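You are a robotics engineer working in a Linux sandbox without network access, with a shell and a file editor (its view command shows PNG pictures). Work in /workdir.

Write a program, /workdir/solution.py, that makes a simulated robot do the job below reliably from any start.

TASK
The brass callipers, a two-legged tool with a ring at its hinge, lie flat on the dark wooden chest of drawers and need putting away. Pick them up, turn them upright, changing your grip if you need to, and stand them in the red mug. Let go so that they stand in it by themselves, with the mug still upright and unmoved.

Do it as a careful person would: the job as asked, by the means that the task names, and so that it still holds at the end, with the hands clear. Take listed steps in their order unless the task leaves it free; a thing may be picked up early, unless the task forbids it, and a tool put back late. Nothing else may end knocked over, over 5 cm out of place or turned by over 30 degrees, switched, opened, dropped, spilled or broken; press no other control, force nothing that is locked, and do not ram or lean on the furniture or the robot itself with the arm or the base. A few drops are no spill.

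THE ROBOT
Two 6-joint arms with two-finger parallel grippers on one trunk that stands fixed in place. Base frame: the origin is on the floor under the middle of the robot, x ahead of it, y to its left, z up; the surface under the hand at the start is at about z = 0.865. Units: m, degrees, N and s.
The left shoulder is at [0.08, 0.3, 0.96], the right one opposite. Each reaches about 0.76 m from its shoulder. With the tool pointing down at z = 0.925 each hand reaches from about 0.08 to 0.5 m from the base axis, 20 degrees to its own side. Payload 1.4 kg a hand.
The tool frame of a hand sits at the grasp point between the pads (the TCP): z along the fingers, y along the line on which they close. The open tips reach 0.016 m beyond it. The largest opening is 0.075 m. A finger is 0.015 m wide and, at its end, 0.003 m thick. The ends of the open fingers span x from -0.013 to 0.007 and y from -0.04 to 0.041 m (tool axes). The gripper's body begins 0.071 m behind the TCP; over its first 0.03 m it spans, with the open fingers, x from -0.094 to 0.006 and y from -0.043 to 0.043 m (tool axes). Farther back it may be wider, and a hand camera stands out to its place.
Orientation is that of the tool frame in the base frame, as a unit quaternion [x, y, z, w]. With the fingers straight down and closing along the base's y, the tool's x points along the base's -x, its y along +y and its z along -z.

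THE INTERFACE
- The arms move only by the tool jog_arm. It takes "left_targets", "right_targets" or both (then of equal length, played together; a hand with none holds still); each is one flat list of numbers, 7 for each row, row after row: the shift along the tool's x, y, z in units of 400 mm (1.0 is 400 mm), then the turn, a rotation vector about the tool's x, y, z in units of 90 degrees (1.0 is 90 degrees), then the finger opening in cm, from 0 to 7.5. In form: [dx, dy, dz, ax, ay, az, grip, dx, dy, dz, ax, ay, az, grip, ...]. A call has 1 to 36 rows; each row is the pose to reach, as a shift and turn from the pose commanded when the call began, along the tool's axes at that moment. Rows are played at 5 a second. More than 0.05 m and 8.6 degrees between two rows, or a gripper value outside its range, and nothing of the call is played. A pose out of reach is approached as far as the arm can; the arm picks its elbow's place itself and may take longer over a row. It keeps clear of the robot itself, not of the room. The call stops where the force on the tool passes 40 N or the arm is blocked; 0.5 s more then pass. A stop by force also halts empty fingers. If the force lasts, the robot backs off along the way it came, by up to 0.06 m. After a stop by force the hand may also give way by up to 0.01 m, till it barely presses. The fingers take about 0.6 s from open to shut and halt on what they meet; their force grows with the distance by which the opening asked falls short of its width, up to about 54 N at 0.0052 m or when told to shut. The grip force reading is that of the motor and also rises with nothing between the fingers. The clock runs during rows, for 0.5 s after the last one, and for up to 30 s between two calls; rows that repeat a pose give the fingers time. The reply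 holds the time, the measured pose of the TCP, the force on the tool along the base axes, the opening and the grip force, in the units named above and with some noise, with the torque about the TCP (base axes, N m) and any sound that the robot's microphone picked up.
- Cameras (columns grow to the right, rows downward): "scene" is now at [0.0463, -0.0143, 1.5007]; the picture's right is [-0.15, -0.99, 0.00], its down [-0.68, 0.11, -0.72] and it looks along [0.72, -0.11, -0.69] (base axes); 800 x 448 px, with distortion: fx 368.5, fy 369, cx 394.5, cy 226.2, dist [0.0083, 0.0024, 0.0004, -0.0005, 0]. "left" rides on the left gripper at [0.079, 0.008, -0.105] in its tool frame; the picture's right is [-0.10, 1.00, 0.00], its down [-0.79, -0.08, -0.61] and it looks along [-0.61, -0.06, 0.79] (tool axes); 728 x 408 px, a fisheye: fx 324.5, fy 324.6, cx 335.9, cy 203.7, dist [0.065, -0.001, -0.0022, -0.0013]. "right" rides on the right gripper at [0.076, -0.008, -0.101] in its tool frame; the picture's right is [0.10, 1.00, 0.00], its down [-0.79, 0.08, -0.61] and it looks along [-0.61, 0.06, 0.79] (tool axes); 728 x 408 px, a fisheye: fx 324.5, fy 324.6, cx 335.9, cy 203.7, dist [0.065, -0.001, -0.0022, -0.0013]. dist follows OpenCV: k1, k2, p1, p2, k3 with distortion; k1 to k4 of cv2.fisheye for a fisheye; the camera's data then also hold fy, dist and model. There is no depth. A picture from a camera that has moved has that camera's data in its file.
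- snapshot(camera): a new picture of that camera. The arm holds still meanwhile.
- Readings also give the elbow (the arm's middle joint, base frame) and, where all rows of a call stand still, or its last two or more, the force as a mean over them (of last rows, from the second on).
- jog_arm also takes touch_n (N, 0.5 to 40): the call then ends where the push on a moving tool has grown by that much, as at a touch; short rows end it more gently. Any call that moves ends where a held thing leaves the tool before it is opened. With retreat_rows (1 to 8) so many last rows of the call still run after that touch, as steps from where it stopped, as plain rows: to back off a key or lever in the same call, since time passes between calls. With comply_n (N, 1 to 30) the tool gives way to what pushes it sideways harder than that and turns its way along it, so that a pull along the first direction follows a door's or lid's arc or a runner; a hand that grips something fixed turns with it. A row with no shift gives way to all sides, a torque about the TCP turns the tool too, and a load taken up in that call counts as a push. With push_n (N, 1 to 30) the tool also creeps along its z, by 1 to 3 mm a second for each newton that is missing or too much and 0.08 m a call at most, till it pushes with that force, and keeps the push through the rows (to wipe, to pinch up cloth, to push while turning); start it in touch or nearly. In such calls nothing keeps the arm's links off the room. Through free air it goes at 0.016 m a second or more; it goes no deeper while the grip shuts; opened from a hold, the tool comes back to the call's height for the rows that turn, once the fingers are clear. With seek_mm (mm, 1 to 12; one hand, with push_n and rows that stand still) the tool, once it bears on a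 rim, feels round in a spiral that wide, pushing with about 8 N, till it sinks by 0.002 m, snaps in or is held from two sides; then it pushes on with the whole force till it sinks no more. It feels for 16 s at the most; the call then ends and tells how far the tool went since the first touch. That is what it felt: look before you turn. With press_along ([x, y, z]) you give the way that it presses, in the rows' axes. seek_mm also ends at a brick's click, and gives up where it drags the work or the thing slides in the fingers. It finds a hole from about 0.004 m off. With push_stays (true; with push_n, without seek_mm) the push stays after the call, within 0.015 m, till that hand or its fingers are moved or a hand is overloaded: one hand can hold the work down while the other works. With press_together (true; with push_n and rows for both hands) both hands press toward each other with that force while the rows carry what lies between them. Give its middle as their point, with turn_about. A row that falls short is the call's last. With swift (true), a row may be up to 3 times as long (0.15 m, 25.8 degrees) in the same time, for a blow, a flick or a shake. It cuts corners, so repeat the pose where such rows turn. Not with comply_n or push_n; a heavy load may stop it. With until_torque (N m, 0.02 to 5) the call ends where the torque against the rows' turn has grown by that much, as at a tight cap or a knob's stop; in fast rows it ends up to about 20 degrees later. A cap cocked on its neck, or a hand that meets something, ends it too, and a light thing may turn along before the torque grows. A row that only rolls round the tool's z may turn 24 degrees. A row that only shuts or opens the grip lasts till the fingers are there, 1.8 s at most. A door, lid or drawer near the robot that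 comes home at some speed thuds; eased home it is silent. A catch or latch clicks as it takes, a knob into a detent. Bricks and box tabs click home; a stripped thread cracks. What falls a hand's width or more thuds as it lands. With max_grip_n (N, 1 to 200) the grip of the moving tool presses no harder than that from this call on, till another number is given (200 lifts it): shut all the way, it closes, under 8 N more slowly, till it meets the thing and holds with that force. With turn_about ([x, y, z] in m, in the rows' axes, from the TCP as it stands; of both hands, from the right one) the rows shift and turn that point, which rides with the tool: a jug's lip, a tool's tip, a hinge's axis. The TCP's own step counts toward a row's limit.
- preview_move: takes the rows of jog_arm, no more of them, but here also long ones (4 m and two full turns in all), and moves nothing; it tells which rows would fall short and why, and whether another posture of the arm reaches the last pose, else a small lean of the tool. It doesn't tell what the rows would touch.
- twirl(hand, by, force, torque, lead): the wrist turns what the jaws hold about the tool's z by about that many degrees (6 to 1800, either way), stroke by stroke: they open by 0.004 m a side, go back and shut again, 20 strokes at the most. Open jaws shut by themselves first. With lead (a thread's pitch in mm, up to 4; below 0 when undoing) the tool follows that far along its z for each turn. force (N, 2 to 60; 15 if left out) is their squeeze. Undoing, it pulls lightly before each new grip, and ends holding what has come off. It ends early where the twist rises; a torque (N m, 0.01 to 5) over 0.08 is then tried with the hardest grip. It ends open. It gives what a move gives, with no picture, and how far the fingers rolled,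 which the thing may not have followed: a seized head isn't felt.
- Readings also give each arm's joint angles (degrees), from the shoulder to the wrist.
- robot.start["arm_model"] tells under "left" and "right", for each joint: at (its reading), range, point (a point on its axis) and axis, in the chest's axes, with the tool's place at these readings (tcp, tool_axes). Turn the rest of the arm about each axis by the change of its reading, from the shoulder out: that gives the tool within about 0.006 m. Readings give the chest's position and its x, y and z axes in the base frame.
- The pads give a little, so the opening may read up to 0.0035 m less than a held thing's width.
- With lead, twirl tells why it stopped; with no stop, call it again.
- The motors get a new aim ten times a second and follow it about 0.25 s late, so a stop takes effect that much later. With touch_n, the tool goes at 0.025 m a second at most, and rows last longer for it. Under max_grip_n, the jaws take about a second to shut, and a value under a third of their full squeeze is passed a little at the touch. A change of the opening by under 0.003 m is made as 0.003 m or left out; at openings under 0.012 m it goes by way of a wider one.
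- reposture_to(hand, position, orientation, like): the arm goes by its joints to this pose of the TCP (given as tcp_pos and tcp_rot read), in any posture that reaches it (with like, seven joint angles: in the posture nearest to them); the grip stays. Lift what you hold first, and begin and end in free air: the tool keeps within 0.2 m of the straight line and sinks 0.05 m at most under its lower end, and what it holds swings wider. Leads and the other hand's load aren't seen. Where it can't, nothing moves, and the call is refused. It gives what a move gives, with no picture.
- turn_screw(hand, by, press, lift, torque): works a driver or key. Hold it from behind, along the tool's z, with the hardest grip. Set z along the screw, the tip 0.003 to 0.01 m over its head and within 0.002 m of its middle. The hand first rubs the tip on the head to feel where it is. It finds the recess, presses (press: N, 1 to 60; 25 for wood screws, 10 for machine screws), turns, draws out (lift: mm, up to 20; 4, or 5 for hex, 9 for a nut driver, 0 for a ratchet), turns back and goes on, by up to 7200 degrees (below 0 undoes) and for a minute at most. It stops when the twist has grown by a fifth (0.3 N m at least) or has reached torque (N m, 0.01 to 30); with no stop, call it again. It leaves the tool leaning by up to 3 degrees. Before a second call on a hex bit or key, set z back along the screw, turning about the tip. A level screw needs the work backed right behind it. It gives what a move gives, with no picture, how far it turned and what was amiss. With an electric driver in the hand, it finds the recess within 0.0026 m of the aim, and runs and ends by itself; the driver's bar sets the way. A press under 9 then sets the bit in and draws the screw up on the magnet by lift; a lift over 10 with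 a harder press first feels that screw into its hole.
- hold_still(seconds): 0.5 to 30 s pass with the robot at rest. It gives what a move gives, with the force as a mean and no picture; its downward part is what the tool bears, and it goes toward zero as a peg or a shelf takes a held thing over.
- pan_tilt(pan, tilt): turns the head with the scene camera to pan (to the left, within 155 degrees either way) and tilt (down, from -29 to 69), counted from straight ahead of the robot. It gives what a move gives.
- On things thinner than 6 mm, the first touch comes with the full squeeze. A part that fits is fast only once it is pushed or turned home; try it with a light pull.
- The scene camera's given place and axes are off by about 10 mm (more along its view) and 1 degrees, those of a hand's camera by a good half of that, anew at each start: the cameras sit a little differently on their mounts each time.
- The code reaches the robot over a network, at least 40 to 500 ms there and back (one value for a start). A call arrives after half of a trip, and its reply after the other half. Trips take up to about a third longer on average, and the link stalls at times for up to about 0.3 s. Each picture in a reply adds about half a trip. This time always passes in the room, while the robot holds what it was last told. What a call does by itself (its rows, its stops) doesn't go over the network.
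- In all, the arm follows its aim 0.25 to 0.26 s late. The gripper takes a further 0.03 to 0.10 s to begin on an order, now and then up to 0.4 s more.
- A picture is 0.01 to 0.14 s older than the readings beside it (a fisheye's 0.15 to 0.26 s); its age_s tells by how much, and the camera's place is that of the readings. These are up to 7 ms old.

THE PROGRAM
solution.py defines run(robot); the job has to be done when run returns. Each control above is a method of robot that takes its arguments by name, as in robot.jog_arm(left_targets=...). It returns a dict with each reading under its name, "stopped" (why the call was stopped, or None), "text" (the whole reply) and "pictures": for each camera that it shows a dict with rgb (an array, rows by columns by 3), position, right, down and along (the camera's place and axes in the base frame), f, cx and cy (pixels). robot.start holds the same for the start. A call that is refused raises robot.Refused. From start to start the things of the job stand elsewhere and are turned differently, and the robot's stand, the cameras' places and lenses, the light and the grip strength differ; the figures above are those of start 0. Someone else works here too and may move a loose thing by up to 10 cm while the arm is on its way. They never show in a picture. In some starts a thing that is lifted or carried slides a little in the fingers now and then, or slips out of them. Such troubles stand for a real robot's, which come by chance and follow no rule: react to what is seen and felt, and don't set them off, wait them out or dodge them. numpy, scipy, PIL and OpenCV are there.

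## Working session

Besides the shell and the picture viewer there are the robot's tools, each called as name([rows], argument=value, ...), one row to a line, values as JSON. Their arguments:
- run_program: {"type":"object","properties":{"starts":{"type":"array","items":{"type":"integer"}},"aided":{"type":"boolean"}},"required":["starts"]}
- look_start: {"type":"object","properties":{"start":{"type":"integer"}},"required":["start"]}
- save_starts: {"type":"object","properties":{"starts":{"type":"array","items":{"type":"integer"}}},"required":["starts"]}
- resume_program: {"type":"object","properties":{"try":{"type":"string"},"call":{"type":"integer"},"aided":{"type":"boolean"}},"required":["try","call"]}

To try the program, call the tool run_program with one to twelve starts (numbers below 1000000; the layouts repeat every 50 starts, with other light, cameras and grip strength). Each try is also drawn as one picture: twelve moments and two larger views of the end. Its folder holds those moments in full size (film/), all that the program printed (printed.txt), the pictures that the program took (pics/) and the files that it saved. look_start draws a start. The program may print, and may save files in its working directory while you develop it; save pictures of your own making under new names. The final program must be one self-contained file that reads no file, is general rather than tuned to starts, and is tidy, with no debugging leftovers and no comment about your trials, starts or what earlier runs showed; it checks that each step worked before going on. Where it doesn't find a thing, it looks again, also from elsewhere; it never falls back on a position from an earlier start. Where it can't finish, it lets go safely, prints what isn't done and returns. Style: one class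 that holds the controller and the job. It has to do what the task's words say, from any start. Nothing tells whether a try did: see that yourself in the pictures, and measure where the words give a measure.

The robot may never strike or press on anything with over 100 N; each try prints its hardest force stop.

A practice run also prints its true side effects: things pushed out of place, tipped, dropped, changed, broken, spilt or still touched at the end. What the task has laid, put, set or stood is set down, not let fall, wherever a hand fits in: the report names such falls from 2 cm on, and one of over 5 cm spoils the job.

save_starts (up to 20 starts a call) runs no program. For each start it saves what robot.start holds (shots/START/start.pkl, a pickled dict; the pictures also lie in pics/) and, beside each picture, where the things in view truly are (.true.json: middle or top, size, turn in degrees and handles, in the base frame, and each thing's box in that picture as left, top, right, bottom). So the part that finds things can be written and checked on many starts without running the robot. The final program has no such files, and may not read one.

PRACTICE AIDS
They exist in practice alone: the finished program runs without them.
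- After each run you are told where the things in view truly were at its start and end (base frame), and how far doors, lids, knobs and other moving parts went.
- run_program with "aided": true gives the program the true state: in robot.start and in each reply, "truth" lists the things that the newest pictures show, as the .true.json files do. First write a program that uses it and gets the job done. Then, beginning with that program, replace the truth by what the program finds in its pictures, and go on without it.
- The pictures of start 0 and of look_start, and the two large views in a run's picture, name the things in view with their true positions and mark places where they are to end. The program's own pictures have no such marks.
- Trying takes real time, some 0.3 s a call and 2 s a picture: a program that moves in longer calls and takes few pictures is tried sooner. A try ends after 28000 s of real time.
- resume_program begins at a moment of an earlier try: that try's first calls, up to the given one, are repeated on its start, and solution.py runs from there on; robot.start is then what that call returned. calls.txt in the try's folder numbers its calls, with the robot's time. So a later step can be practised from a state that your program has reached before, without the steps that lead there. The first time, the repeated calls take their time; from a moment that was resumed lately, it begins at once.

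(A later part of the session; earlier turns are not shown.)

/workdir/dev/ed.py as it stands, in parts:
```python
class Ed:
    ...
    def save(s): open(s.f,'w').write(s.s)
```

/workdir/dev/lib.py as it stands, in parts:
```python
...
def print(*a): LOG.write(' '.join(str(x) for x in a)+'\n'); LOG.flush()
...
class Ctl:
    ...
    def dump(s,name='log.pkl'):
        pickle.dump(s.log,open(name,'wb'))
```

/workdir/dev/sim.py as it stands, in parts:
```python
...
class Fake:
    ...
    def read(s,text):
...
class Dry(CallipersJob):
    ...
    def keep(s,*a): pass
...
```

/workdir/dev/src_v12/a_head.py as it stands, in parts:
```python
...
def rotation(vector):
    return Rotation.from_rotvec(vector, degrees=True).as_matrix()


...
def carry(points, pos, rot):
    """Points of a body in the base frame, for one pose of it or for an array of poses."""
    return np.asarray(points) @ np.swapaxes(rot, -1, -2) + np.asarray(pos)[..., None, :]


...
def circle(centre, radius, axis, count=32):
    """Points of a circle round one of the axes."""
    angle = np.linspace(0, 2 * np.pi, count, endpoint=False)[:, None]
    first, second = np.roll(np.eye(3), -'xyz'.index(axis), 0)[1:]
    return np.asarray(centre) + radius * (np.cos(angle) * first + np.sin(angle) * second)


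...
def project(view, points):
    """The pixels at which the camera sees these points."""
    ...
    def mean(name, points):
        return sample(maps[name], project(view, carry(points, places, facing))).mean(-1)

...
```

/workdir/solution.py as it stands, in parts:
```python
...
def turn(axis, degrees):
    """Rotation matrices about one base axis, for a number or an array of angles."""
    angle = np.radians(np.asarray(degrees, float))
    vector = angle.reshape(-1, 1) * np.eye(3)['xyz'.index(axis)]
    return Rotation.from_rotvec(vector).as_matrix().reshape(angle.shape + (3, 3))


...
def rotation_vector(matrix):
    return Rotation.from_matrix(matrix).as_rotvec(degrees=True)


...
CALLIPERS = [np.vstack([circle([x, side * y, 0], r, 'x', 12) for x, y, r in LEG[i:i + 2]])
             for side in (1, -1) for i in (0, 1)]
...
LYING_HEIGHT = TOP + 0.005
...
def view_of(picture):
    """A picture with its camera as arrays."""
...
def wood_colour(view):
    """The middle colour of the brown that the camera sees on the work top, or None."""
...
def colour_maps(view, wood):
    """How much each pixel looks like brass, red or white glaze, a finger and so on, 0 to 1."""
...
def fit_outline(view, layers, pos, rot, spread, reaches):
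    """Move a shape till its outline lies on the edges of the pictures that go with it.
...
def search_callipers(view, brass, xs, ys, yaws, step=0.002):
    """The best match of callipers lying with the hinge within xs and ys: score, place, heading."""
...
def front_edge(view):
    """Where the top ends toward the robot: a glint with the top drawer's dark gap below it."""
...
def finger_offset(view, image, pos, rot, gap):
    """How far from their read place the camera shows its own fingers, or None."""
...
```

View /workdir/dev/m34.png

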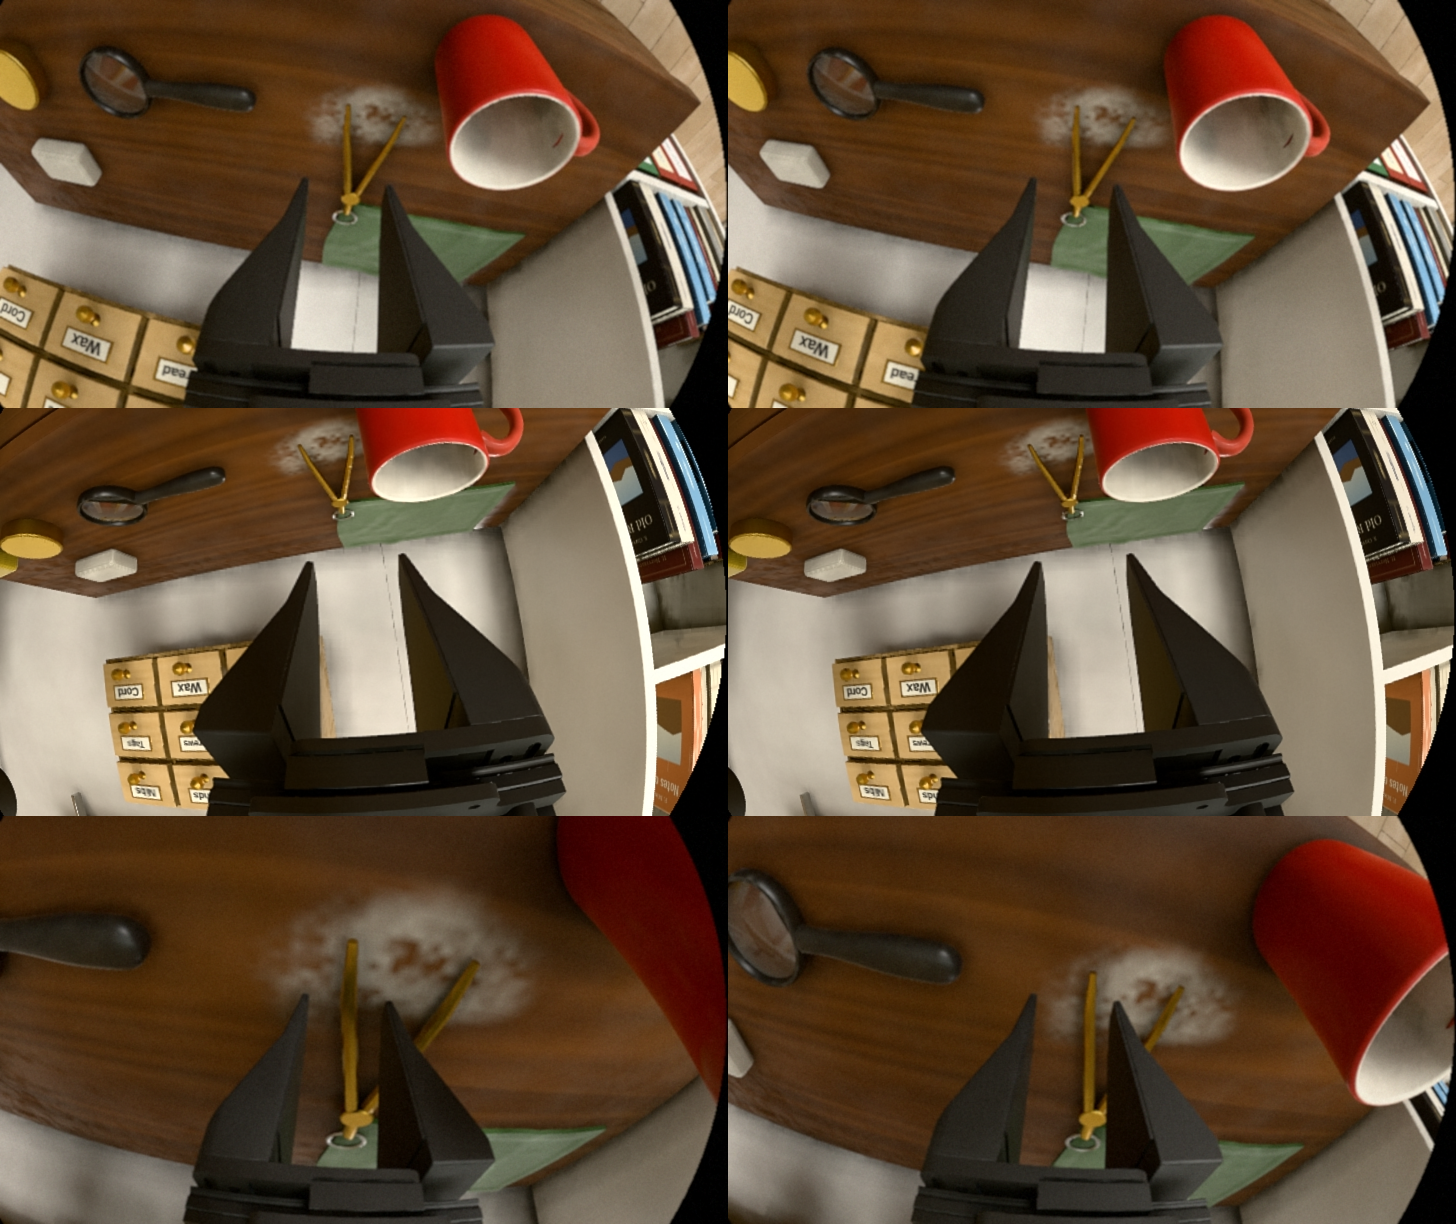

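```bash
cd /workdir && cat runs/034_start34/pics/011_right.json; echo; cat runs/034_start34/pics/007_scene.json; echo; cat dev/src/c_dev.py; cat dev/sim2.sh; sed -n 1,80p dev/sim.py
```

```text
{"position": [0.2953, -0.0743, 1.0919], "right": [-0.0921, 0.9951, -0.0374], "down": [0.4038, 0.0716, 0.912], "along": [0.9102, 0.0689, -0.4084], "f": 324.5, "cx": 335.9, "cy": 203.7, "fy": 324.6, "dist": [0.065, -0.001, -0.0022, -0.0013], "model": "fisheye", "age_s": 0.227}
{"position": [0.0347, 0.0, 1.4833], "right": [0.0003, -1.0, 0.0], "down": [-0.8191, -0.0002, -0.5737], "along": [0.5737, 0.0002, -0.8191], "f": 348.0, "cx": 394.5, "cy": 226.2, "fy": 348.4, "dist": [0.0083, 0.0024, 0.0004, -0.0005, 0], "model": "radial", "age_s": 0.073}


# ======== development harness
import pickle, traceback, time
_LOG = open('log.txt', 'w'); _KEEP = []
def _fmt(x):
    if isinstance(x, np.ndarray):
        return str(np.round(x * 1000, 1).tolist()) + 'mm' if abs(x).max() < 0.1 else str(np.round(x, 4 if abs(x).max() < 1.6 else 1).tolist())
    if isinstance(x, (float, np.floating)): return '%.3f' % x
    if isinstance(x, (list, tuple)): return '(' + ', '.join(_fmt(y) for y in x) + ')'
    return str(x)
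def _log(*a): _LOG.write(' '.join(_fmt(x) for x in a) + '\n'); _LOG.flush()
CallipersJob.log = staticmethod(_log)
CallipersJob.keep = staticmethod(lambda tag, data: _KEEP.append((tag, data)))
class _Proxy:
    def __init__(s, robot): s.r = robot; s.start = robot.start; s.n = 0; s.last = robot.start; s.Refused = robot.Refused; s.job = None
    def __getattr__(s, name):
        def call(**kw):
            r = getattr(s.r, name)(**kw); s.n += 1
            if name == 'snapshot':
                _KEEP.append(('snap', dict(n=s.n, camera=kw['camera'], picture=r['pictures'][kw['camera']], truth=r.get('truth'), state={k: v for k, v in s.last.items() if k not in ('pictures', 'text', 'truth')})))
                t = {x['name']: x for x in r.get('truth') or []}; c = t.get('brass map callipers'); m = t.get('red mug')
                _log('#%d snap' % s.n, kw['camera'], c and '%s y%d t%d' % (c['centre'], c['yaw'], c['tilt']), m and str(m['top'][:2]))
            else:
                s.last = r
                if name != 'jog_arm': _log('#%d' % s.n, name, kw)
            return r
        return call
_move = CallipersJob.move
def _logged_move(self, hand, path, *a, **kw):
    try: _move(self, hand, path, *a, **kw)
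    finally:
        r = self.readings; p, R = self.pose(hand); g, G = path[-1]
        extra = [l for l in r['text'].split('\n') if not l.startswith(('time', 'left_', 'right_', 'chest', 'head', 'truth')) and 'joints allow' not in l]
        _log('#%d' % self.robot.n, 't%.0f' % r['time'], hand[0], 'at %d %d %.1f' % tuple(p * 1000), 'lag %.0f %.0f %.0f' % tuple((p - g) * 1000), 'r%.1f' % np.linalg.norm(rotation_vector(R @ G.T)), 'g%.1f' % (1000 * self.gap(hand)), str(extra)[:200] if extra else '')
CallipersJob.move = _logged_move
def run(robot):
    t0 = time.process_time()
    try: CallipersJob(_Proxy(robot)).run()
    except Exception: _log(traceback.format_exc()); print(traceback.format_exc()[-600:])
    finally:
        _log('cpu', time.process_time() - t0); pickle.dump(_KEEP, open('keep.pkl', 'wb'))
#!/bin/bash
cd /workdir; python3 dev/sim.py $1 "range($2,$3,2)" > /tmp/a.txt 2>&1 & python3 dev/sim.py $1 "range($2+1,$3,2)" > /tmp/b.txt 2>&1; wait; cat /tmp/a.txt /tmp/b.txt > /tmp/sim_$1.txt
# kinematic dry run of the job's logic on made-up layouts (perfect arm and perception)
import os; os.environ['OMP_NUM_THREADS']=os.environ['OPENBLAS_NUM_THREADS']='1'
import sys,time,pickle,types,io,contextlib
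exec(open('/workdir/dev/src/a_head.py').read()+open('/workdir/dev/src/b_job.py').read())
def elbow(hand,pos,rot):
    wrist=pos+rot@WRIST-SHOULDER[hand]; T=turn('z',heading(wrist)); z=(T.T@rot)[:,2]; pitch=np.arctan2(z[0],z[2])
    out=np.hypot(*wrist[:2])-0.02-0.074*np.sin(pitch); rise=wrist[2]-0.074*np.cos(pitch); u,l=0.264,0.2523
    c=np.clip((out**2+rise**2-u*u-l*l)/(2*u*l),-1,1); sh=np.arctan2(out,rise)-np.arctan2(l*np.sin(np.arccos(c)),u+l*c)
    return SHOULDER[hand]+T@[0.02+u*np.sin(sh),0,u*np.cos(sh)]
class Fake:
    class Refused(Exception): pass
    def __init__(s,w):
        s.w=w; s.p={h:(np.array([0.306,0.3*k,0.885]),orient(0,0)) for h,k in SIDE.items()}; s.gap={h:0.075 for h in SIDE}; s.held=None; s.start=s.read(''); s.worst=1
    def read(s,text):
        r={'stopped':None,'text':text,'head pan, tilt':(0,55)}
        for h in SIDE:
            p,R=s.p[h]; p=p.copy(); p[2]+=max(0,TOP-(p+R@PINCH)[2])
            if s.held and s.held[0]==h:
                t=p+R@(s.held[1]+s.held[2]@TIPS)
                if (R@s.held[2])[2,0]>0.8 and np.linalg.norm(t[:2]-s.w['mug'][:2])<0.03: p[2]+=max(0,TOP+0.007-t[2])
            r[h+'_tcp_pos']=p; r[h+'_tcp_rot']=Rotation.from_matrix(R).as_quat(); r[h+'_finger_gap']=s.gap[h]; r[h+'_elbow']=elbow(h,p,R)
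        return r
    def jog_arm(s,max_grip_n=None,**kw):
        (k,rows),=kw.items(); h=k.split('_')[0]; p0,R0=s.p[h]; text=''
        for row in np.reshape(rows,(-1,7)):
            p,R=p0+R0@row[:3]*0.4,R0@rotation(row[3:6]*90)
            if joint_margin(h,p,R)<-1: text='out of reach'
            s.p[h]=p,R
        r=s.read(text); p=r[h+'_tcp_pos']; w=s.w
        if row[6]==0 and not s.held:
            s.held=(h,(w['hinge']-p)@R,R.T@w['axes']); s.gap[h]=0.021 if np.linalg.norm((p+R@PINCH-w['hinge'])[:2])<0.012 else 0.008
        if s.held and s.held[0]==h:
            w['hinge'],w['axes']=p+R@s.held[1],R@s.held[2]
            if row[6]>0: s.held=None
        if row[6]>0: s.gap[h]=row[6]/100
        return s.read(text)
    def pan_tilt(s,**k): return s.read('')
class Dry(CallipersJob):
    notes=[]
    def log(s,*a):
        if a[0]=='posts': s.posts='%s/%s'%(a[1][1][0],a[1][0][0])
        if a[0]=='plan': s.notes.append('%s %s f%d t%d ->%s yaw %.0f (%.1f)'%(a[2][0][0],(a[2][1][:2]*1000).round().astype(int).tolist(),a[2][2],a[2][3],(a[3][-1]).round(2).tolist(),a[4][1],a[1]))
    def keep(s,*a): pass
    def seen(s,p): w=s.robot.w; return p+np.r_[w['e0']+w['eA']@(0.3*p[:2]+0.7*w['hinge'][:2]-[0.52,0]),0]+s.scene_shift
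    def look(s,c): return None,{'white':None}
    def note_mug(s,*a):
        w=s.robot.w; s.mug=s.seen(w['mug']); ways=turn('z',w['handle']+np.array([-10,0,10]))[:,:2,0]
        s.columns=np.array([[*s.mug[:2],MUG_RADIUS,TOP+MUG_HEIGHT]]+[[*(s.mug[:2]+way*o),0.013,TOP+0.087] for way in ways for o in (0.05,0.065)]); return True
    def look_at_mug(s,c): s.note_mug(); return s.look(c)
    def stands_in_mug(s,*a): return s.robot.w['axes'][2,0]>0.8
    def find_lying(s,*a,**k):
        w=s.robot.w; return None if s.stands_in_mug() else (s.seen(np.r_[w['hinge'][:2],LYING_HEIGHT]),heading(w['axes'][:,0]))
    def map_top(s,*a):
        w=s.robot.w; g=plane_grid(MAP_XS,MAP_YS,TOP); s.map_origin=g[0,0]+s.seen(w['hinge'])-w['hinge']; u,v=g[...,0]-w['cx'],g[...,1]-w['cy']
        t=((abs(u+0.08)<0.014)&(v<-0.105)&(v>-0.22))|(np.hypot(u+0.08,v+0.25)<0.05)|(np.hypot(u+0.09,v+0.4)<0.05)|(np.hypot(g[...,0]-w['mug'][0],g[...,1]-w['mug'][1])<0.04)|((u>0.055)&(v>-0.01))|(u>0.26)|(v>0.31)
        own=carry(CALLIPERS_BALLS[:,:3],w['hinge'],w['axes']); t&=(np.linalg.norm(g[...,None,:]-own,axis=-1)-CALLIPERS_BALLS[:,3]).min(-1)>0.018
        s.clutter=ndimage.distance_transform_edt(~t)*0.003; s.pale=0*s.clutter
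    def inspect(s,*a): w=s.robot.w; return w['hinge'].copy(),w['axes']
    follow=inspect
    def check_load(s,hand,load): return load
    def sight_tips(s,camera,tips,axes): w=s.robot.w; return w['hinge']+w['axes']@TIPS+s.mug-w['mug'],np.eye(3)/0.001
    def hover(s,hand,load):
        r=CallipersJob.hover(s,hand,load)
        s.notes.append('%s lean %.0f grip %.0f posts %s'%(hand,np.degrees(np.arcsin((s.pose(hand)[1]@load[1])[2,2])),np.degrees(np.arcsin(load[1][2,0])),s.posts if r else 'NOWATCH')); return r
    def turn_upright(s,hand,load):
        r=s.robot; w=r.w
        if w.get('slips'):
            w['slips']-=1; g=w['g']; h0=w['hinge'].copy(); y0=heading(w['axes'][:,0])
            for _ in range(200):
                yaw=y0+g.normal(0,18); hinge=np.r_[h0[:2],LYING_HEIGHT]+turn('z',y0+g.normal(0,18))[:,0]*g.uniform(0.03,0.14)
                pts=carry(CALLIPERS_BALLS[:,:3],hinge,turn('z',yaw)); hd=w['mug']+turn('z',w['handle'])[:,0]*0.065
                if (np.linalg.norm((pts-w['mug'])[:,:2],axis=1)-CALLIPERS_BALLS[:,3]).min()>0.04 and np.linalg.norm((pts-hd)[:,:2],axis=1).min()>0.015: break
            w['hinge'],w['axes']=hinge,turn('z',yaw); r.held=None; r.gap[hand]=0; s.readings=r.read('')
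            s.notes.append('SLIP(%.2f,%.2f,%.0f)'%(*hinge[:2],yaw)); raise Setback('slip')
        CallipersJob.turn_upright(s,hand,load)
def world(seed,mode):
    g=np.random.default_rng(seed); cx,cy=g.choice([0.523,0.573,0.623]),g.choice([-0.02,-0.07,-0.12])
    while True:
        mug=np.array([cx+g.uniform(-0.175,-0.01),cy+g.uniform(0.076,0.246),TOP]); hinge=np.array([cx+0.0345,cy,LYING_HEIGHT]); yaw=0.; handle=g.uniform(0,360)
        d=turn('z',g.uniform(0,360))[:,0]*g.uniform(0.04,0.1)
```

```bash
cd /workdir && cat > dev/r34.py <<'E'
import json,sys,pickle,glob
from PIL import Image
exec(open('/workdir/solution.py').read())
def load(d,n):
    p=json.load(open(f'{d}/{n}.json')); p['rgb']=np.array(Image.open(f'{d}/{n}.png').convert('RGB')); return p
d='runs/034_start34/pics'
# camera-in-tool transform from start-0 style readings: use a kept run
K=pickle.load(open('runs/032_start400/keep.pkl','rb'))
CAM={}
for tag,s in K:
    if tag=='snap' and s['camera']!='scene' and s['camera'] not in CAM:
        h=s['camera']; v=view_of(s['picture']); R=Rotation.from_quat(s['state'][h+'_tcp_rot']).as_matrix(); p=np.array(s['state'][h+'_tcp_pos'])
        CAM[h]=((v['pos']-p)@R,R.T@v['rot'])
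if __name__=='__main__':
  for n in ['011_right','017_right','023_right','029_left','034_left','041_right','048_right','089_right']:
    h=n.split('_')[1]
    view=view_of(load(d,n)); wood=wood_colour(view); maps=colour_maps(view,wood)
    rot=view['rot']@CAM[h][1].T; pos=view['pos']-rot@CAM[h][0]
    off=finger_offset(view,maps['finger'],pos,rot,0.034)
    print(n,'tcp',pos.round(3),'tilt',np.degrees(np.arccos(-rot[2,2])).round(1),'wood',wood.round(),'off',None if off is None else (off@rot*1000).round(1))
    if off is not None: view['pos']-=off
    hinge=np.array([0.573+0.0345,-0.07,LYING_HEIGHT])
    for pad in (0.06,0.12):
        xs,ys=hinge[:2,None]+[-pad,pad]
        sc,place,t=search_callipers(view,maps['brass'],xs,ys,np.arange(-16,17,2))
        print('   search',pad,round(sc,2),place,t)
        if place is not None:
            pl,ax,(sh,)=fit_outline(view,[(maps['brass'],CALLIPERS)],place,turn('z',t),[0.02,0.02,0.012,3,3,5],(12,10,7,5,3,2)); print('     fit',pl.round(3),rotation_vector(ax).round(1),round(sh,2))
    cv2.imwrite(f'/tmp/b_{n}.png',(maps['brass']*255).astype(np.uint8))
  for n in ['007_scene','013_scene','025_scene','036_scene']:
    view=view_of(load(d,n)); maps=colour_maps(view,wood_colour(view))
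    sc,hinge,yaw=search_callipers(view,maps['brass'],(0.35,0.85),(-0.68,0.36),np.arange(-180,180,3)); print(n,sc,hinge,yaw,front_edge(view))
E
python dev/r34.py
```

```text
011_right tcp [ 0.414 -0.065  1.038] tilt 28.4 wood [82. 48. 16.] off [-5.8  4.6 -0.5]
   search 0.06 0.17 [ 0.6655 -0.042   0.87  ] 16
     fit [ 0.667 -0.041  0.872] [ 0.1 -0.  16.7] 0.44
   search 0.12 0.49 [ 0.7255 -0.022   0.87  ] 0
     fit [ 0.71  -0.025  0.887] [ 0.4 -5.1 -1. ] 0.89
017_right tcp [ 0.414 -0.067  1.035] tilt 28.2 wood [83. 49. 17.] off [-5.8  4.6 -0.4]
   search 0.06 0.17 [ 0.6675 -0.042   0.87  ] 16
     fit [ 0.669 -0.041  0.872] [ 0.  -0.3 16.8] 0.43
   search 0.12 0.56 [ 0.7255 -0.022   0.87  ] 0
     fit [ 0.723 -0.023  0.879] [ 0.  -4.4 -0.9] 0.87
023_right tcp [ 0.415 -0.066  1.036] tilt 28.0 wood [85. 50. 17.] off [-5.9  4.6 -0.4]
   search 0.06 0.16 [ 0.6655 -0.042   0.87  ] 16
     fit [ 0.667 -0.041  0.875] [-0.  -0.8 17.3] 0.44
   search 0.12 0.56 [ 0.7255 -0.022   0.87  ] 0
     fit [ 0.723 -0.023  0.878] [-0.2 -4.  -0.9] 0.89
029_left tcp [ 0.337 -0.065  1.046] tilt 45.9 wood [89. 54. 21.] off [11.6  9.2 -6.2]
   search 0.06 0.54 [ 0.6215 -0.08    0.87  ] 2
     fit [ 0.614 -0.078  0.875] [-1.2 -0.7  2.6] 0.97
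   search 0.12 0.54 [ 0.6215 -0.08    0.87  ] 2
     fit [ 0.614 -0.078  0.875] [-1.2 -0.7  2.6] 0.97
034_left tcp [ 0.338 -0.066  1.046] tilt 45.9 wood [82. 49. 19.] off [11.6  9.2 -6.2]
   search 0.06 0.56 [ 0.6215 -0.078   0.87  ] 2
     fit [ 0.615 -0.077  0.874] [-1.2 -0.8  2.5] 0.96
   search 0.12 0.56 [ 0.6215 -0.078   0.87  ] 2
     fit [ 0.615 -0.077  0.874] [-1.2 -0.8  2.5] 0.96
041_right tcp [ 0.56  -0.043  0.982] tilt 32.9 wood [70. 41. 12.] off [-5.5  4.6 -1.8]
   search 0.06 0.1 [ 0.6675 -0.01    0.87  ] 10
     fit [ 0.663 -0.012  0.871] [ 0.1 -0.7  9.5] 0.05
   search 0.12 0.12 [7.25500000e-01 3.33066907e-16 8.70000000e-01] -4
     fit [0.728 0.002 0.879] [ 0.2 -0.4 -1.7] 0.22
048_right tcp [ 0.517 -0.074  0.949] tilt 20.9 wood [83. 48. 16.] off [-4.9  4.6 -2.1]
   search 0.06 0.22 [ 0.6655 -0.034   0.87  ] 0
     fit [ 0.669 -0.03   0.872] [-0.3  0.7  2.8] 0.46
   search 0.12 0.23 [ 0.6775 -0.03    0.87  ] 2
     fit [ 0.671 -0.029  0.873] [-0.4 -0.2  2.8] 0.47
089_right tcp [ 0.504 -0.081  0.955] tilt 19.3 wood [76. 44. 14.] off [-5.5  4.7 -0.8]
   search 0.06 0.18 [ 0.6675 -0.03    0.87  ] 2
     fit [ 0.682 -0.026  0.872] [-0.6  2.7  3.2] 0.45
   search 0.12 0.22 [ 0.7135 -0.02    0.87  ] 2
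     fit [ 0.692 -0.024  0.875] [ 0.3 -2.   3. ] 0.46
007_scene 0.4668153 [ 0.598 -0.066  0.87 ] 0 0.3440000000000001
013_scene 0.4640299 [ 0.6   -0.066  0.87 ] 0 0.3440000000000001
025_scene 0.45185548 [ 0.6   -0.066  0.87 ] 0 0.3440000000000001
036_scene 0.46759474 [ 0.598 -0.066  0.87 ] 0 0.3440000000000001
```

```bash
cd /workdir && cat > dev/r34b.py <<'E'
exec(open('/workdir/dev/r34.py').read().split("if __name__")[0])
from scipy.optimize import least_squares
# hand-picked pixels in 011_right
P=np.array([[0.6075,-0.07,0.873],[0.478,-0.07-0.0248,0.869],[0.478,-0.07+0.0248,0.869],[0.411,-0.003,0.96],[0.48,-0.47,0.887],[0.63,-0.47,0.893]])
px=np.array([[350,201],[348,104],[403,119],[514,140],[12,76],[66,163]],float)
view=view_of(load(d,'011_right'))
def f(x):
    v={**view,'pos':view['pos']+x[:3],'rot':rotation(x[3:])@view['rot']}
    return (project(v,P)-px).ravel()
r=least_squares(f,np.zeros(6),x_scale=[.01]*3+[1]*3); print(r.x.round(3),r.fun.round(1))
for n in ['000_right','000_left']:
    print(open(f'{d}/{n}.json').read())
E
python dev/r34b.py; grep -h "^inspect" runs/0[23]*/log.txt | awk '{print}' | head -5
python - <<'E'
import glob,re,numpy as np
A=[]
for f in glob.glob('/workdir/runs/0[123]*/log.txt'):
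    for l in open(f):
        if l.startswith('inspect'):
            b=re.findall(r'\[[^\]]*\]',l)
            try:
                v=np.array(eval(b[1])); 
                if 'mm' in l.split(b[1])[1][:3]: v=v/1000
                A.append((f.split('/')[-2],v))
            except Exception as e: pass
V=np.array([v for _,v in A]); print(len(V),V.mean(0),V.std(0),abs(V).max(0))
E
```

```text
[ 2.0000e-02 -2.0000e-02  3.0000e-03 -7.7020e+00  1.1961e+01  1.5630e+00] [-0.3  1.1 -0.3 -1.4  1.8 -3.6 -1.1  2.1  2.9 -1.  -2.9  2.9]
{"position": [0.3182, -0.3109, 0.9913], "right": [-0.0995, 0.9949, -0.0169], "down": [0.7773, 0.0883, 0.6229], "along": [0.6212, 0.0488, -0.7821], "f": 324.5, "cx": 335.9, "cy": 203.7, "fy": 324.6, "dist": [0.065, -0.001, -0.0022, -0.0013], "model": "fisheye", "age_s": 0.236}
{"position": [0.3184, 0.309, 0.9894], "right": [0.0966, 0.9953, -0.0086], "down": [0.7844, -0.0708, 0.6162], "along": [0.6127, -0.0663, -0.7875], "f": 324.5, "cx": 335.9, "cy": 203.7, "fy": 324.6, "dist": [0.065, -0.001, -0.0022, -0.0013], "model": "fisheye", "age_s": 0.17}
inspect 0.690 [0.6122, -0.12, 0.8695] [0.5, -0.7, -2.1] 0.947
inspect 0.760 [0.5123, -0.1667, 0.8681] [1.0, 1.5, -2.7] 0.977
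inspect 0.770 [0.4924, -0.0768, 0.8679] [0.9, 1.7, -2.5] 0.977
inspect 0.810 [0.6613, -0.1229, 0.8677] [-0.8, -0.4, -2.0] 0.961
inspect 0.820 [0.6612, -0.123, 0.8685] [-0.5, -0.6, -2.0] 0.972
545 [-0.42417505  0.25588165  0.30918037] [1.45690832 2.07744181 1.99455229] [ 4.5  5.6 12.9]
```

```bash
cd /workdir && python - <<'E'
from PIL import Image
d='runs/034_start34/pics/'
names=['000_right','000_left','007_scene','010_scene']
W=Image.new('RGB',(800*2,448*2))
for i,n in enumerate(names):
    W.paste(Image.open(d+n+'.png').convert('RGB'),((i%2)*800,(i//2)*448))
W.save('dev/m34.png')
E
```

```text
(no output)
```

View /workdir/dev/m34.png

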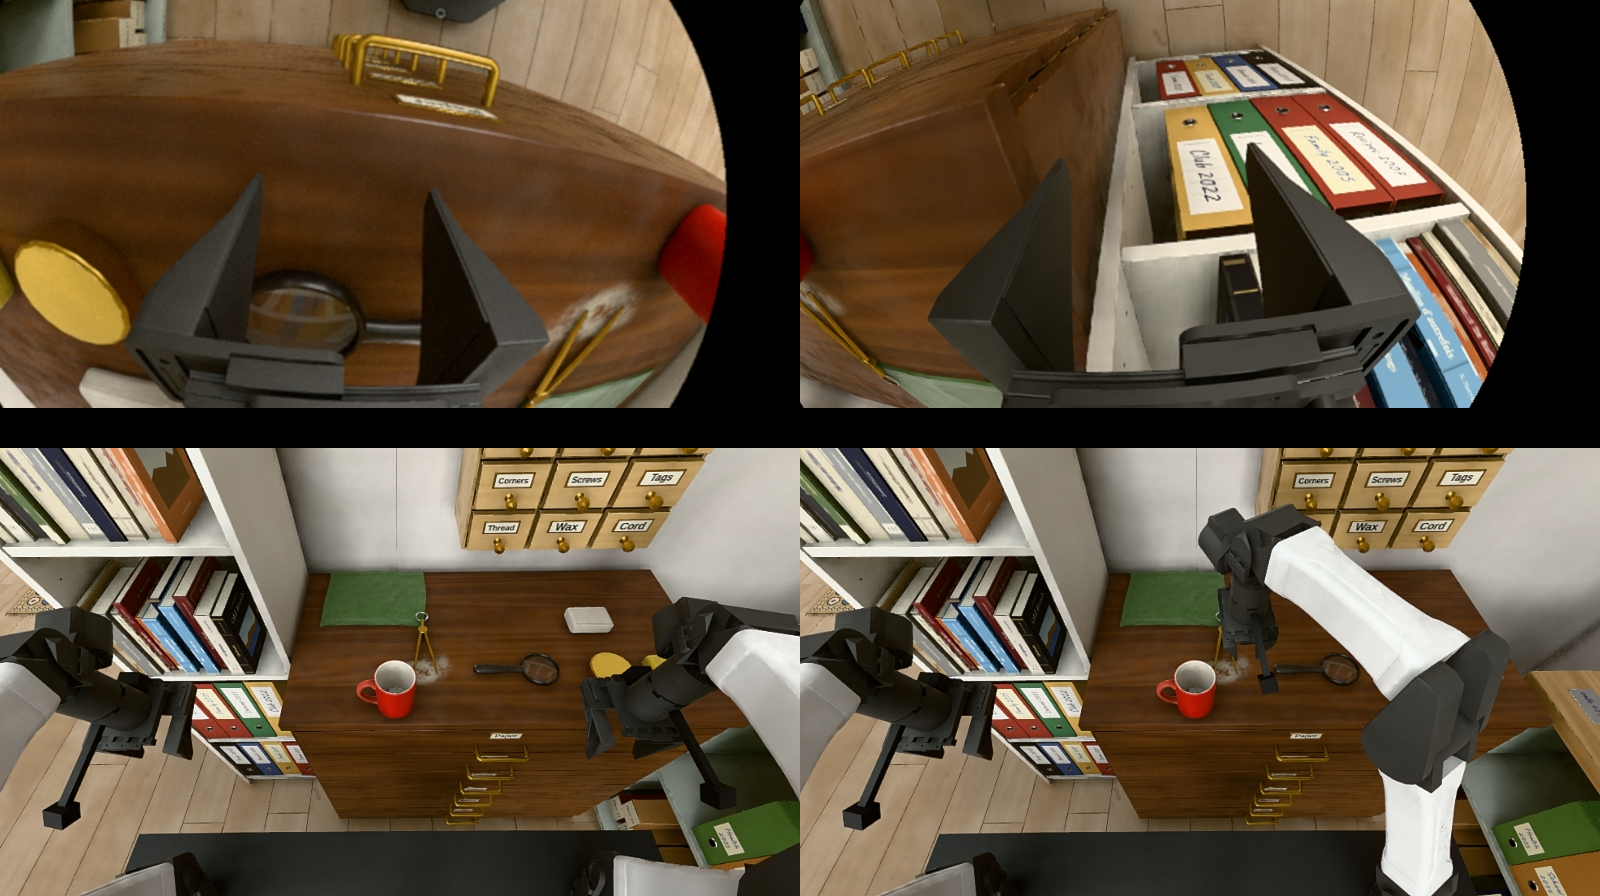

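```bash
cd /workdir && cat > dev/r34c.py <<'E'
exec(open('/workdir/dev/r34.py').read().split("if __name__")[0])
from scipy.optimize import least_squares
def pnp(n,P,px,free=True):
    view=view_of(load(d,n)); h=n.split('_')[1]
    rot=view['rot']@CAM[h][1].T; pos=view['pos']-rot@CAM[h][0]
    P=np.array(P,float); px=np.array(px,float)
    def f(x):
        R=rotation(x[3:]); v={**view,'pos':pos+x[:3]+R@(view['pos']-pos),'rot':R@view['rot']}
        return np.r_[(project(v,P)-px).ravel()/2, x[:3]/0.015]
    r=least_squares(f,np.zeros(6),x_scale=[.01]*3+[1]*3)
    print(n,'tcp',pos.round(3),'tilt %.0f'%np.degrees(np.arccos(-rot[2,2])),'shift mm',(r.x[:3]*1000).round(),'turn base',r.x[3:].round(1),'turn tool',(r.x[3:]@rot).round(1),'res',(r.fun[:-3]*2).round(0))
H,T1,T2=[0.6075,-0.07,0.873],[0.478,-0.0948,0.869],[0.478,-0.0452,0.869]
M,W,Pd=[0.411,-0.003,0.96],[0.48,-0.47,0.887],[0.63,-0.47,0.893]
pnp('011_right',[H,T1,T2,M,W,Pd],[[350,201],[348,104],[403,119],[514,140],[12,76],[66,163]])
pnp('000_right',[H,T1,T2,W],[[541,392],[590,310],[621,305],[65,291]])
pnp('029_left',[H,T1,T2,W,Pd],[[342,96],[300,38],[353,28],[30,134],[106,158]])
pnp('089_right',[H,T1,T2],[[365,303],[365,156],[455,170]])
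pnp('041_right',[H,T1,T2],[[356,305],[352,124],[476,146]])
E
python dev/r34c.py
```

```text
011_right tcp [ 0.414 -0.065  1.038] tilt 28 shift mm [  6. -26. -21.] turn base [-7.7 12.   1.6] turn tool [ 6.  12.1 -4.9] res [-0.  1. -0. -1.  2. -4. -1.  2.  3. -1. -3.  3.]
000_right tcp [ 0.399 -0.304  0.888] tilt 1 shift mm [ -2. -13.  -0.] turn base [2.3 9.4 3.2] turn tool [-2.4  9.4 -3.3] res [-4.  2.  0. -3.  3. -0.  1.  1.]
029_left tcp [ 0.337 -0.065  1.046] tilt 46 shift mm [ 16.   2. -10.] turn base [ 2.2 -1.  -2.8] turn tool [ 0.5 -0.9  3.6] res [-1. -2. -0. -0.  1.  1.  1. -1. -0.  2.]
089_right tcp [ 0.504 -0.081  0.955] tilt 19 shift mm [-30. -25. -38.] turn base [-8.1 16.6 -3.3] turn tool [ 7.7 17.1  1.2] res [ 1.  0.  0. -1. -1.  1.]
041_right tcp [ 0.56  -0.043  0.982] tilt 33 shift mm [-53. -53. -99.] turn base [-13.9  24.3   0.4] turn tool [12.7 24.6 -4.3] res [ 1. -0.  0. -1. -1.  1.]
```

```bash
cd /workdir && ls shots | wc -l && ls shots | sort -n | tr '\n' ' ' && ls shots/400 shots/400/pics && cat shots/400/pics/000_right.true.json | head -c 1800
```

```text
130
0 1 2 3 4 5 6 7 8 9 10 11 12 13 14 15 16 17 18 19 20 21 22 23 24 25 26 27 28 29 400 401 402 403 404 405 406 407 408 409 410 411 412 413 414 415 416 417 418 419 420 421 422 423 424 425 426 427 428 429 450 451 452 453 454 455 456 457 458 459 460 461 462 463 464 465 466 467 468 469 470 471 472 473 474 475 476 477 478 479 500 501 502 503 504 505 506 507 508 509 510 511 512 513 514 515 516 517 518 519 520 521 522 523 524 525 526 527 528 529 550 551 552 553 554 555 556 557 558 559 shots/400:
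pics
start.pkl

shots/400/pics:
000_left.json
000_left.png
000_left.true.json
000_right.json
000_right.png
000_right.true.json
000_scene.json
000_scene.png
000_scene.true.json
{"time_s": 0.0, "things": [{"name": "brass map callipers", "centre": [0.523, -0.02, 0.872], "size": [0.058, 0.01, 0.19], "yaw": -90.0, "tilt": 88, "foot_top_z": [0.863, 0.88], "box": [507, 296, 613, 386]}, {"name": "red mug", "top": [0.493, 0.105, 0.872], "size": [0.051, 0.051], "yaw": -166.0}, {"name": "magnifying glass", "centre": [0.44, -0.22, 0.874], "size": [0.19, 0.083, 0.018], "yaw": -90.0, "tilt": 0, "foot_top_z": [0.865, 0.883], "handles": [[0.44, -0.172, 0.874]], "box": [300, 275, 521, 340]}, {"name": "wax tin", "centre": [0.43, -0.42, 0.876], "size": [0.09, 0.09, 0.022], "yaw": -90.0, "tilt": 0, "foot_top_z": [0.865, 0.887], "box": [92, 250, 140, 334]}, {"name": "plan chest paper drawer", "centre": [0.478, -0.19, 0.754], "handles": [[0.279, -0.19, 0.754]], "moves": "slides", "axis": [-1.0, 0.0, 0.0], "now": 0.0, "shut_open": [0.0, 0.344], "box": [-57, 110, 731, 202]}, {"name": "mug", "centre": [0.476, 0.101, 0.912], "size": [0.116, 0.078, 0.095], "yaw": -166.0, "tilt": 0, "foot_top_z": [0.865, 0.96], "handles": [[0.424, 0.087, 0.92]], "box": [587, 289, 706, 418]}, {"name": "book", "centre": [0.552, 0.403, 0.9], "size": [0.024, 0.136, 0.199], "yaw": -90.0, "tilt": 0, "foot_top_z": [0.8, 0.999], "box": [693, 278, 727, 335]}, {"name": "duster", "centre": [0.43, -0.55, 0.88], "corners": [[0.46, -0.595, 0.88], [0.46, -0.505, 0.88], [0.4, -0.505, 0.88], [0.4, -0.595, 0.88]], "top_z": 0.895, "box": [-27, 243, 89, 328]}, {"name": "book", "centre": [0.556, 0.432, 0.901], "size": [0.031, 0.142, 0.202], "yaw": -90.0, "tilt": 0, "foot_top_z": [0.8, 1.002], "box": [710, 275, 727, 304]}, {"name": "polishing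 pad", "centre": [0.58, -0.42, 0.88], "corners": [[0.61, -0.465, 0.88], [0.61, -0.375, 0.88], [0.55, -0.375, 0.88], [0.55, -0.465, 0.88]], "top_z": 0.895, "box": [146, 3
```

```bash
cd /workdir && cat > dev/boxerr.py <<'E'
import json,sys,glob,os
exec(open('/workdir/dev/src/a_head.py').read())
from scipy.optimize import least_squares
def cam(p):
    axes=np.array([p['right'],p['down'],p['along']],float).T; l,_,r=np.linalg.svd(axes)
    return {'rot':l@r,'pos':np.array(p['position']),'focal':np.array([p['f'],p['fy']]),'centre':np.array([p['cx'],p['cy']]),'dist':p['dist']+[0]*5,'fisheye':True}
def corners(t):
    if 'corners' in t:
        c=np.array(t['corners']); top=t['top_z']; return np.vstack([np.c_[c[:,:2],np.full(4,z)] for z in (top,2*c[0,2]-top)])
    if t['name']=='wax tin': return np.vstack([circle([*t['centre'][:2],z],0.045,'z') for z in t['foot_top_z']])
    if t['name'] in('magnifying glass','book'):
        s=np.array(t['size'])/2; return carry(np.array(list(product((-1,1),repeat=3)))*s,t['centre'],turn('z',t['yaw']))
    if t['name']=='brass map callipers':
        return np.array(t['centre'])+np.array([[-0.095,0.026,-.003],[-0.095,-0.026,-.003],[0.095,0,0],[0.08,0.015,0],[0.08,-0.015,0]])
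out={}
for s in sorted(map(int,os.listdir('shots'))):
    for h in ('right','left'):
        v=cam(json.load(open(f'shots/{s}/pics/000_{h}.json'))); T=json.load(open(f'shots/{s}/pics/000_{h}.true.json'))['things']
        items=[(corners(t),np.array(t['box'],float)) for t in T if 'box' in t and corners(t) is not None and t['name'] not in('magnifying glass',)]
        if len(items)<2: continue
        def f(x):
            w={**v,'pos':v['pos']+x[:3],'rot':rotation(x[3:])@v['rot']}; r=[]
            for P,b in items:
                p=project(w,P); m=np.r_[p.min(0),p.max(0)]; ok=(b>2)&(b<np.array([726,406,726,406])); r+=list((m-b)*ok/3)
            return np.r_[r,x[:3]/0.02]
        r=least_squares(f,np.zeros(6),x_scale=[.01]*3+[1]*3,loss='soft_l1')
        out[s,h]=np.r_[r.x[:3]*1000,r.x[3:],np.sqrt(np.mean(r.fun[:-3]**2))*3]
import pickle; pickle.dump(out,open('/tmp/boxerr.pkl','wb'))
for h in ('right','left'):
    A=np.array([v for (s,k),v in out.items() if k==h]); S=[s for (s,k) in out if k==h]
    print(h,len(A),'mean',A.mean(0).round(1),'std',A.std(0).round(1))
    n=np.linalg.norm(A[:,3:6],axis=1); print(' pct',np.percentile(n,[10,50,90,97]).round(1))
    for i in np.argsort(-n)[:10]: print('  ',S[i],A[i].round(1))
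E
python dev/boxerr.py
```

```text
right 130 mean [ 4.3 15.6 -8.6 -1.1 -2.7 -2.  20.4] std [16.2 41.8 37.8  2.2  9.8  4.6 13.8]
 pct [ 2.2  6.2 20.7 33.5]
   452 [  64.6  -86.3 -122.9   -0.7  -36.3    2.3   44.5]
   3 [  69.4  -84.6 -137.7   -1.4  -34.3    6.6   19.4]
   503 [  72.6  -88.8 -136.5   -0.8  -34.     7.9   30.3]
   403 [  61.2  -85.2 -134.5   -1.   -33.4    7.2   30.2]
   502 [   9.2  -38.2 -113.8   -2.5  -33.3    0.4   38.9]
   453 [ 0.000e+00 -1.580e+01 -1.446e+02 -2.500e+00 -3.310e+01 -1.000e-01
  2.800e+01]
   19 [  60.2  -76.7 -115.6   -1.9  -31.8    3.7   46.8]
   501 [  40.5  -86.3 -109.5    1.1  -29.6    9.4   35.9]
   402 [  45.4  -60.3 -108.5   -0.4  -30.6    0.3   44.1]
   2 [ 24.8 -41.3 -99.5  -1.2 -25.1  -1.   42.1]
left 130 mean [56.9 -6.9 48.   1.5 14.1 -0.2 27.4] std [20.8  9.6 30.2  3.2  6.3  3.2 12.7]
 pct [ 7.5 14.8 22.1 25.9]
   503 [153.5   1.8 178.2  -3.8  37.4   3.7  49.9]
   403 [105.4  -2.3 124.5  -4.4  31.1   3.9  40.6]
   513 [121.4  -9.9 105.1  -3.   30.2   5.8  55.5]
   521 [ 80.6  22.1 112.3  -1.5  26.4  -4.4  17.6]
   0 [93.7 -3.8 80.2  0.2 25.5  3.7 18.8]
   463 [83.3 -1.  96.1  1.1 24.9 -0.4 57.2]
   478 [88.5 -8.8 90.7  1.4 23.9 -0.5 24.4]
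   410 [88.2 -0.4 90.8 -0.  23.9  2.  13.4]
   413 [86.4 -0.4 85.3  1.4 23.7  0.1 58.6]
   428 [80.1 -4.2 89.3  1.7 23.  -0.4 23.2]
```

save_starts(starts=[30,31,32,33,34,35,36,37,38,39,84,134,184,80,89,130,139,180,189,234])

```text
shots/30: start.pkl, pics/000_scene.true.json, pics/000_right.true.json, pics/000_left.true.json
shots/31: start.pkl, pics/000_scene.true.json, pics/000_right.true.json, pics/000_left.true.json
shots/32: start.pkl, pics/000_scene.true.json, pics/000_right.true.json, pics/000_left.true.json
shots/33: start.pkl, pics/000_scene.true.json, pics/000_right.true.json, pics/000_left.true.json
shots/34: start.pkl, pics/000_scene.true.json, pics/000_right.true.json, pics/000_left.true.json
shots/35: start.pkl, pics/000_scene.true.json, pics/000_right.true.json, pics/000_left.true.json
shots/36: start.pkl, pics/000_scene.true.json, pics/000_right.true.json, pics/000_left.true.json
shots/37: start.pkl, pics/000_scene.true.json, pics/000_right.true.json, pics/000_left.true.json
shots/38: start.pkl, pics/000_scene.true.json, pics/000_right.true.json, pics/000_left.true.json
shots/39: start.pkl, pics/000_scene.true.json, pics/000_right.true.json, pics/000_left.true.json
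shots/84: start.pkl, pics/000_scene.true.json, pics/000_right.true.json, pics/000_left.true.json
shots/134: start.pkl, pics/000_scene.true.json, pics/000_right.true.json, pics/000_left.true.json
shots/184: start.pkl, pics/000_scene.true.json, pics/000_right.true.json, pics/000_left.true.json
shots/80: start.pkl, pics/000_scene.true.json, pics/000_right.true.json, pics/000_left.true.json
shots/89: start.pkl, pics/000_scene.true.json, pics/000_right.true.json, pics/000_left.true.json
shots/130: start.pkl, pics/000_scene.true.json, pics/000_right.true.json, pics/000_left.true.json
shots/139: start.pkl, pics/000_scene.true.json, pics/000_right.true.json, pics/000_left.true.json
shots/180: start.pkl, pics/000_scene.true.json, pics/000_right.true.json, pics/000_left.true.json
shots/189: start.pkl, pics/000_scene.true.json, pics/000_right.true.json, pics/000_left.true.json
shots/234: start.pkl, pics/000_scene.true.json, pics/000_right.true.json, pics/000_left.true.json
```

```bash
cd /workdir && sed -i "s/mug=np.r_\[T\['red mug'\]\['top'\]\[:2\],TOP\]/mug=np.r_[T['red mug']['top'][:2] if 'red mug' in T else (0.5,0.3),TOP]/" dev/armerr.py && time python dev/armerr.py; python dev/armerr.py 34 84 134 184 234 30 39 | tail -7
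```

```text
129 of 150 mean [-2.   5.1  4.2  0.1  2.  -0.7  0.4  0.8  0.4] std [5.1 4.  5.8 1.3 2.8 2.  0.1 0.2 0.2]
pct [ 1.8  3.3  5.9 10.5]
84 True 11.3 [ 4.9  2.9  5.6  2.3 11.1  0.6  0.3  0.9  0.5]
184 True 10.9 [ 3.8  8.9 -2.8  3.6 10.3  1.1  0.2  0.8  0.5]
234 True 10.6 [-6.4  3.7  4.2  2.3 10.4  0.6  0.4  0.9  0.5]
34 True 10.6 [-7.4 -2.9  0.1  1.7 10.4  1.   0.4  0.8  0.5]
134 True 10.5 [-3.9  0.9 -2.9  3.5  9.8  1.1  0.3  0.8  0.5]
522 False 7.5 [-6.1  8.7  6.9  3.9  6.2 -1.7  0.1  0.9  0.1]
24 True 7.3 [-7.7  3.4  2.8  1.4  1.3 -7.   0.3  0.9  0.5]
406 True 6.6 [-2.2  5.4  2.6 -0.   6.4  1.7  0.4  0.9  0.3]
456 False 6.5 [10.6  3.5 -0.5 -1.2  6.3  1.3  0.3  0.9  0.2]
22 True 6.5 [ 3.1  8.6 -1.7  0.   6.3 -1.7  0.3  0.8  0. ]
474 True 6.5 [-1.6  5.7  2.   0.4  3.1 -5.7  0.4  1.   0.4]
524 True 6.2 [ 3.1  3.2  5.1  0.4  2.2 -5.8  0.5  1.   0.4]
422 True 6.2 [ 9.5  1.9 -3.  -0.   5.8 -2.3  0.4  0.7  0. ]
516 True 6.0 [-7.1  5.1  9.8 -3.   5.1 -1.   0.5  0.9  0.4]
556 True 5.9 [ 2.4  4.1 -0.5 -0.7  5.7  1.6  0.3  0.8  0.2]
424 True 5.9 [ 2.  14.2 -0.2  0.4  3.1 -5.   0.3  0.9  0.5]
16 True 5.9 [ 0.5  4.5 -0.4 -2.   5.5 -0.7  0.3  0.9  0.5]
416 True 5.9 [-9.  -0.8  2.9 -1.9  5.4 -1.4  0.5  0.9  0.4]
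6 True 5.9 [ 3.4  0.7  1.  -0.1  5.5  2.1  0.3  0.9  0.2]
506 False 5.9 [ 3.4 11.4  1.4 -0.2  5.4  2.4  0.3  0.9  0.2]
84 True 11.3 [ 4.9  2.9  5.6  2.3 11.1  0.6  0.3  0.9  0.5]
184 True 10.9 [ 3.8  8.9 -2.8  3.6 10.3  1.1  0.2  0.8  0.5]
234 True 10.6 [-6.4  3.7  4.2  2.3 10.4  0.6  0.4  0.9  0.5]
34 True 10.6 [-7.4 -2.9  0.1  1.7 10.4  1.   0.4  0.8  0.5]
134 True 10.5 [-3.9  0.9 -2.9  3.5  9.8  1.1  0.3  0.8  0.5]
39 False 3.7 [ 2.   5.6 -0.3 -1.3 -0.5  3.4  0.3  0.1  0.1]
30 True 3.3 [-2.1  7.2  4.6 -1.1  3.  -1.   0.4  0.9  0.5]
real	0m49.227s
user	1m17.433s
sys	0m15.341s
```

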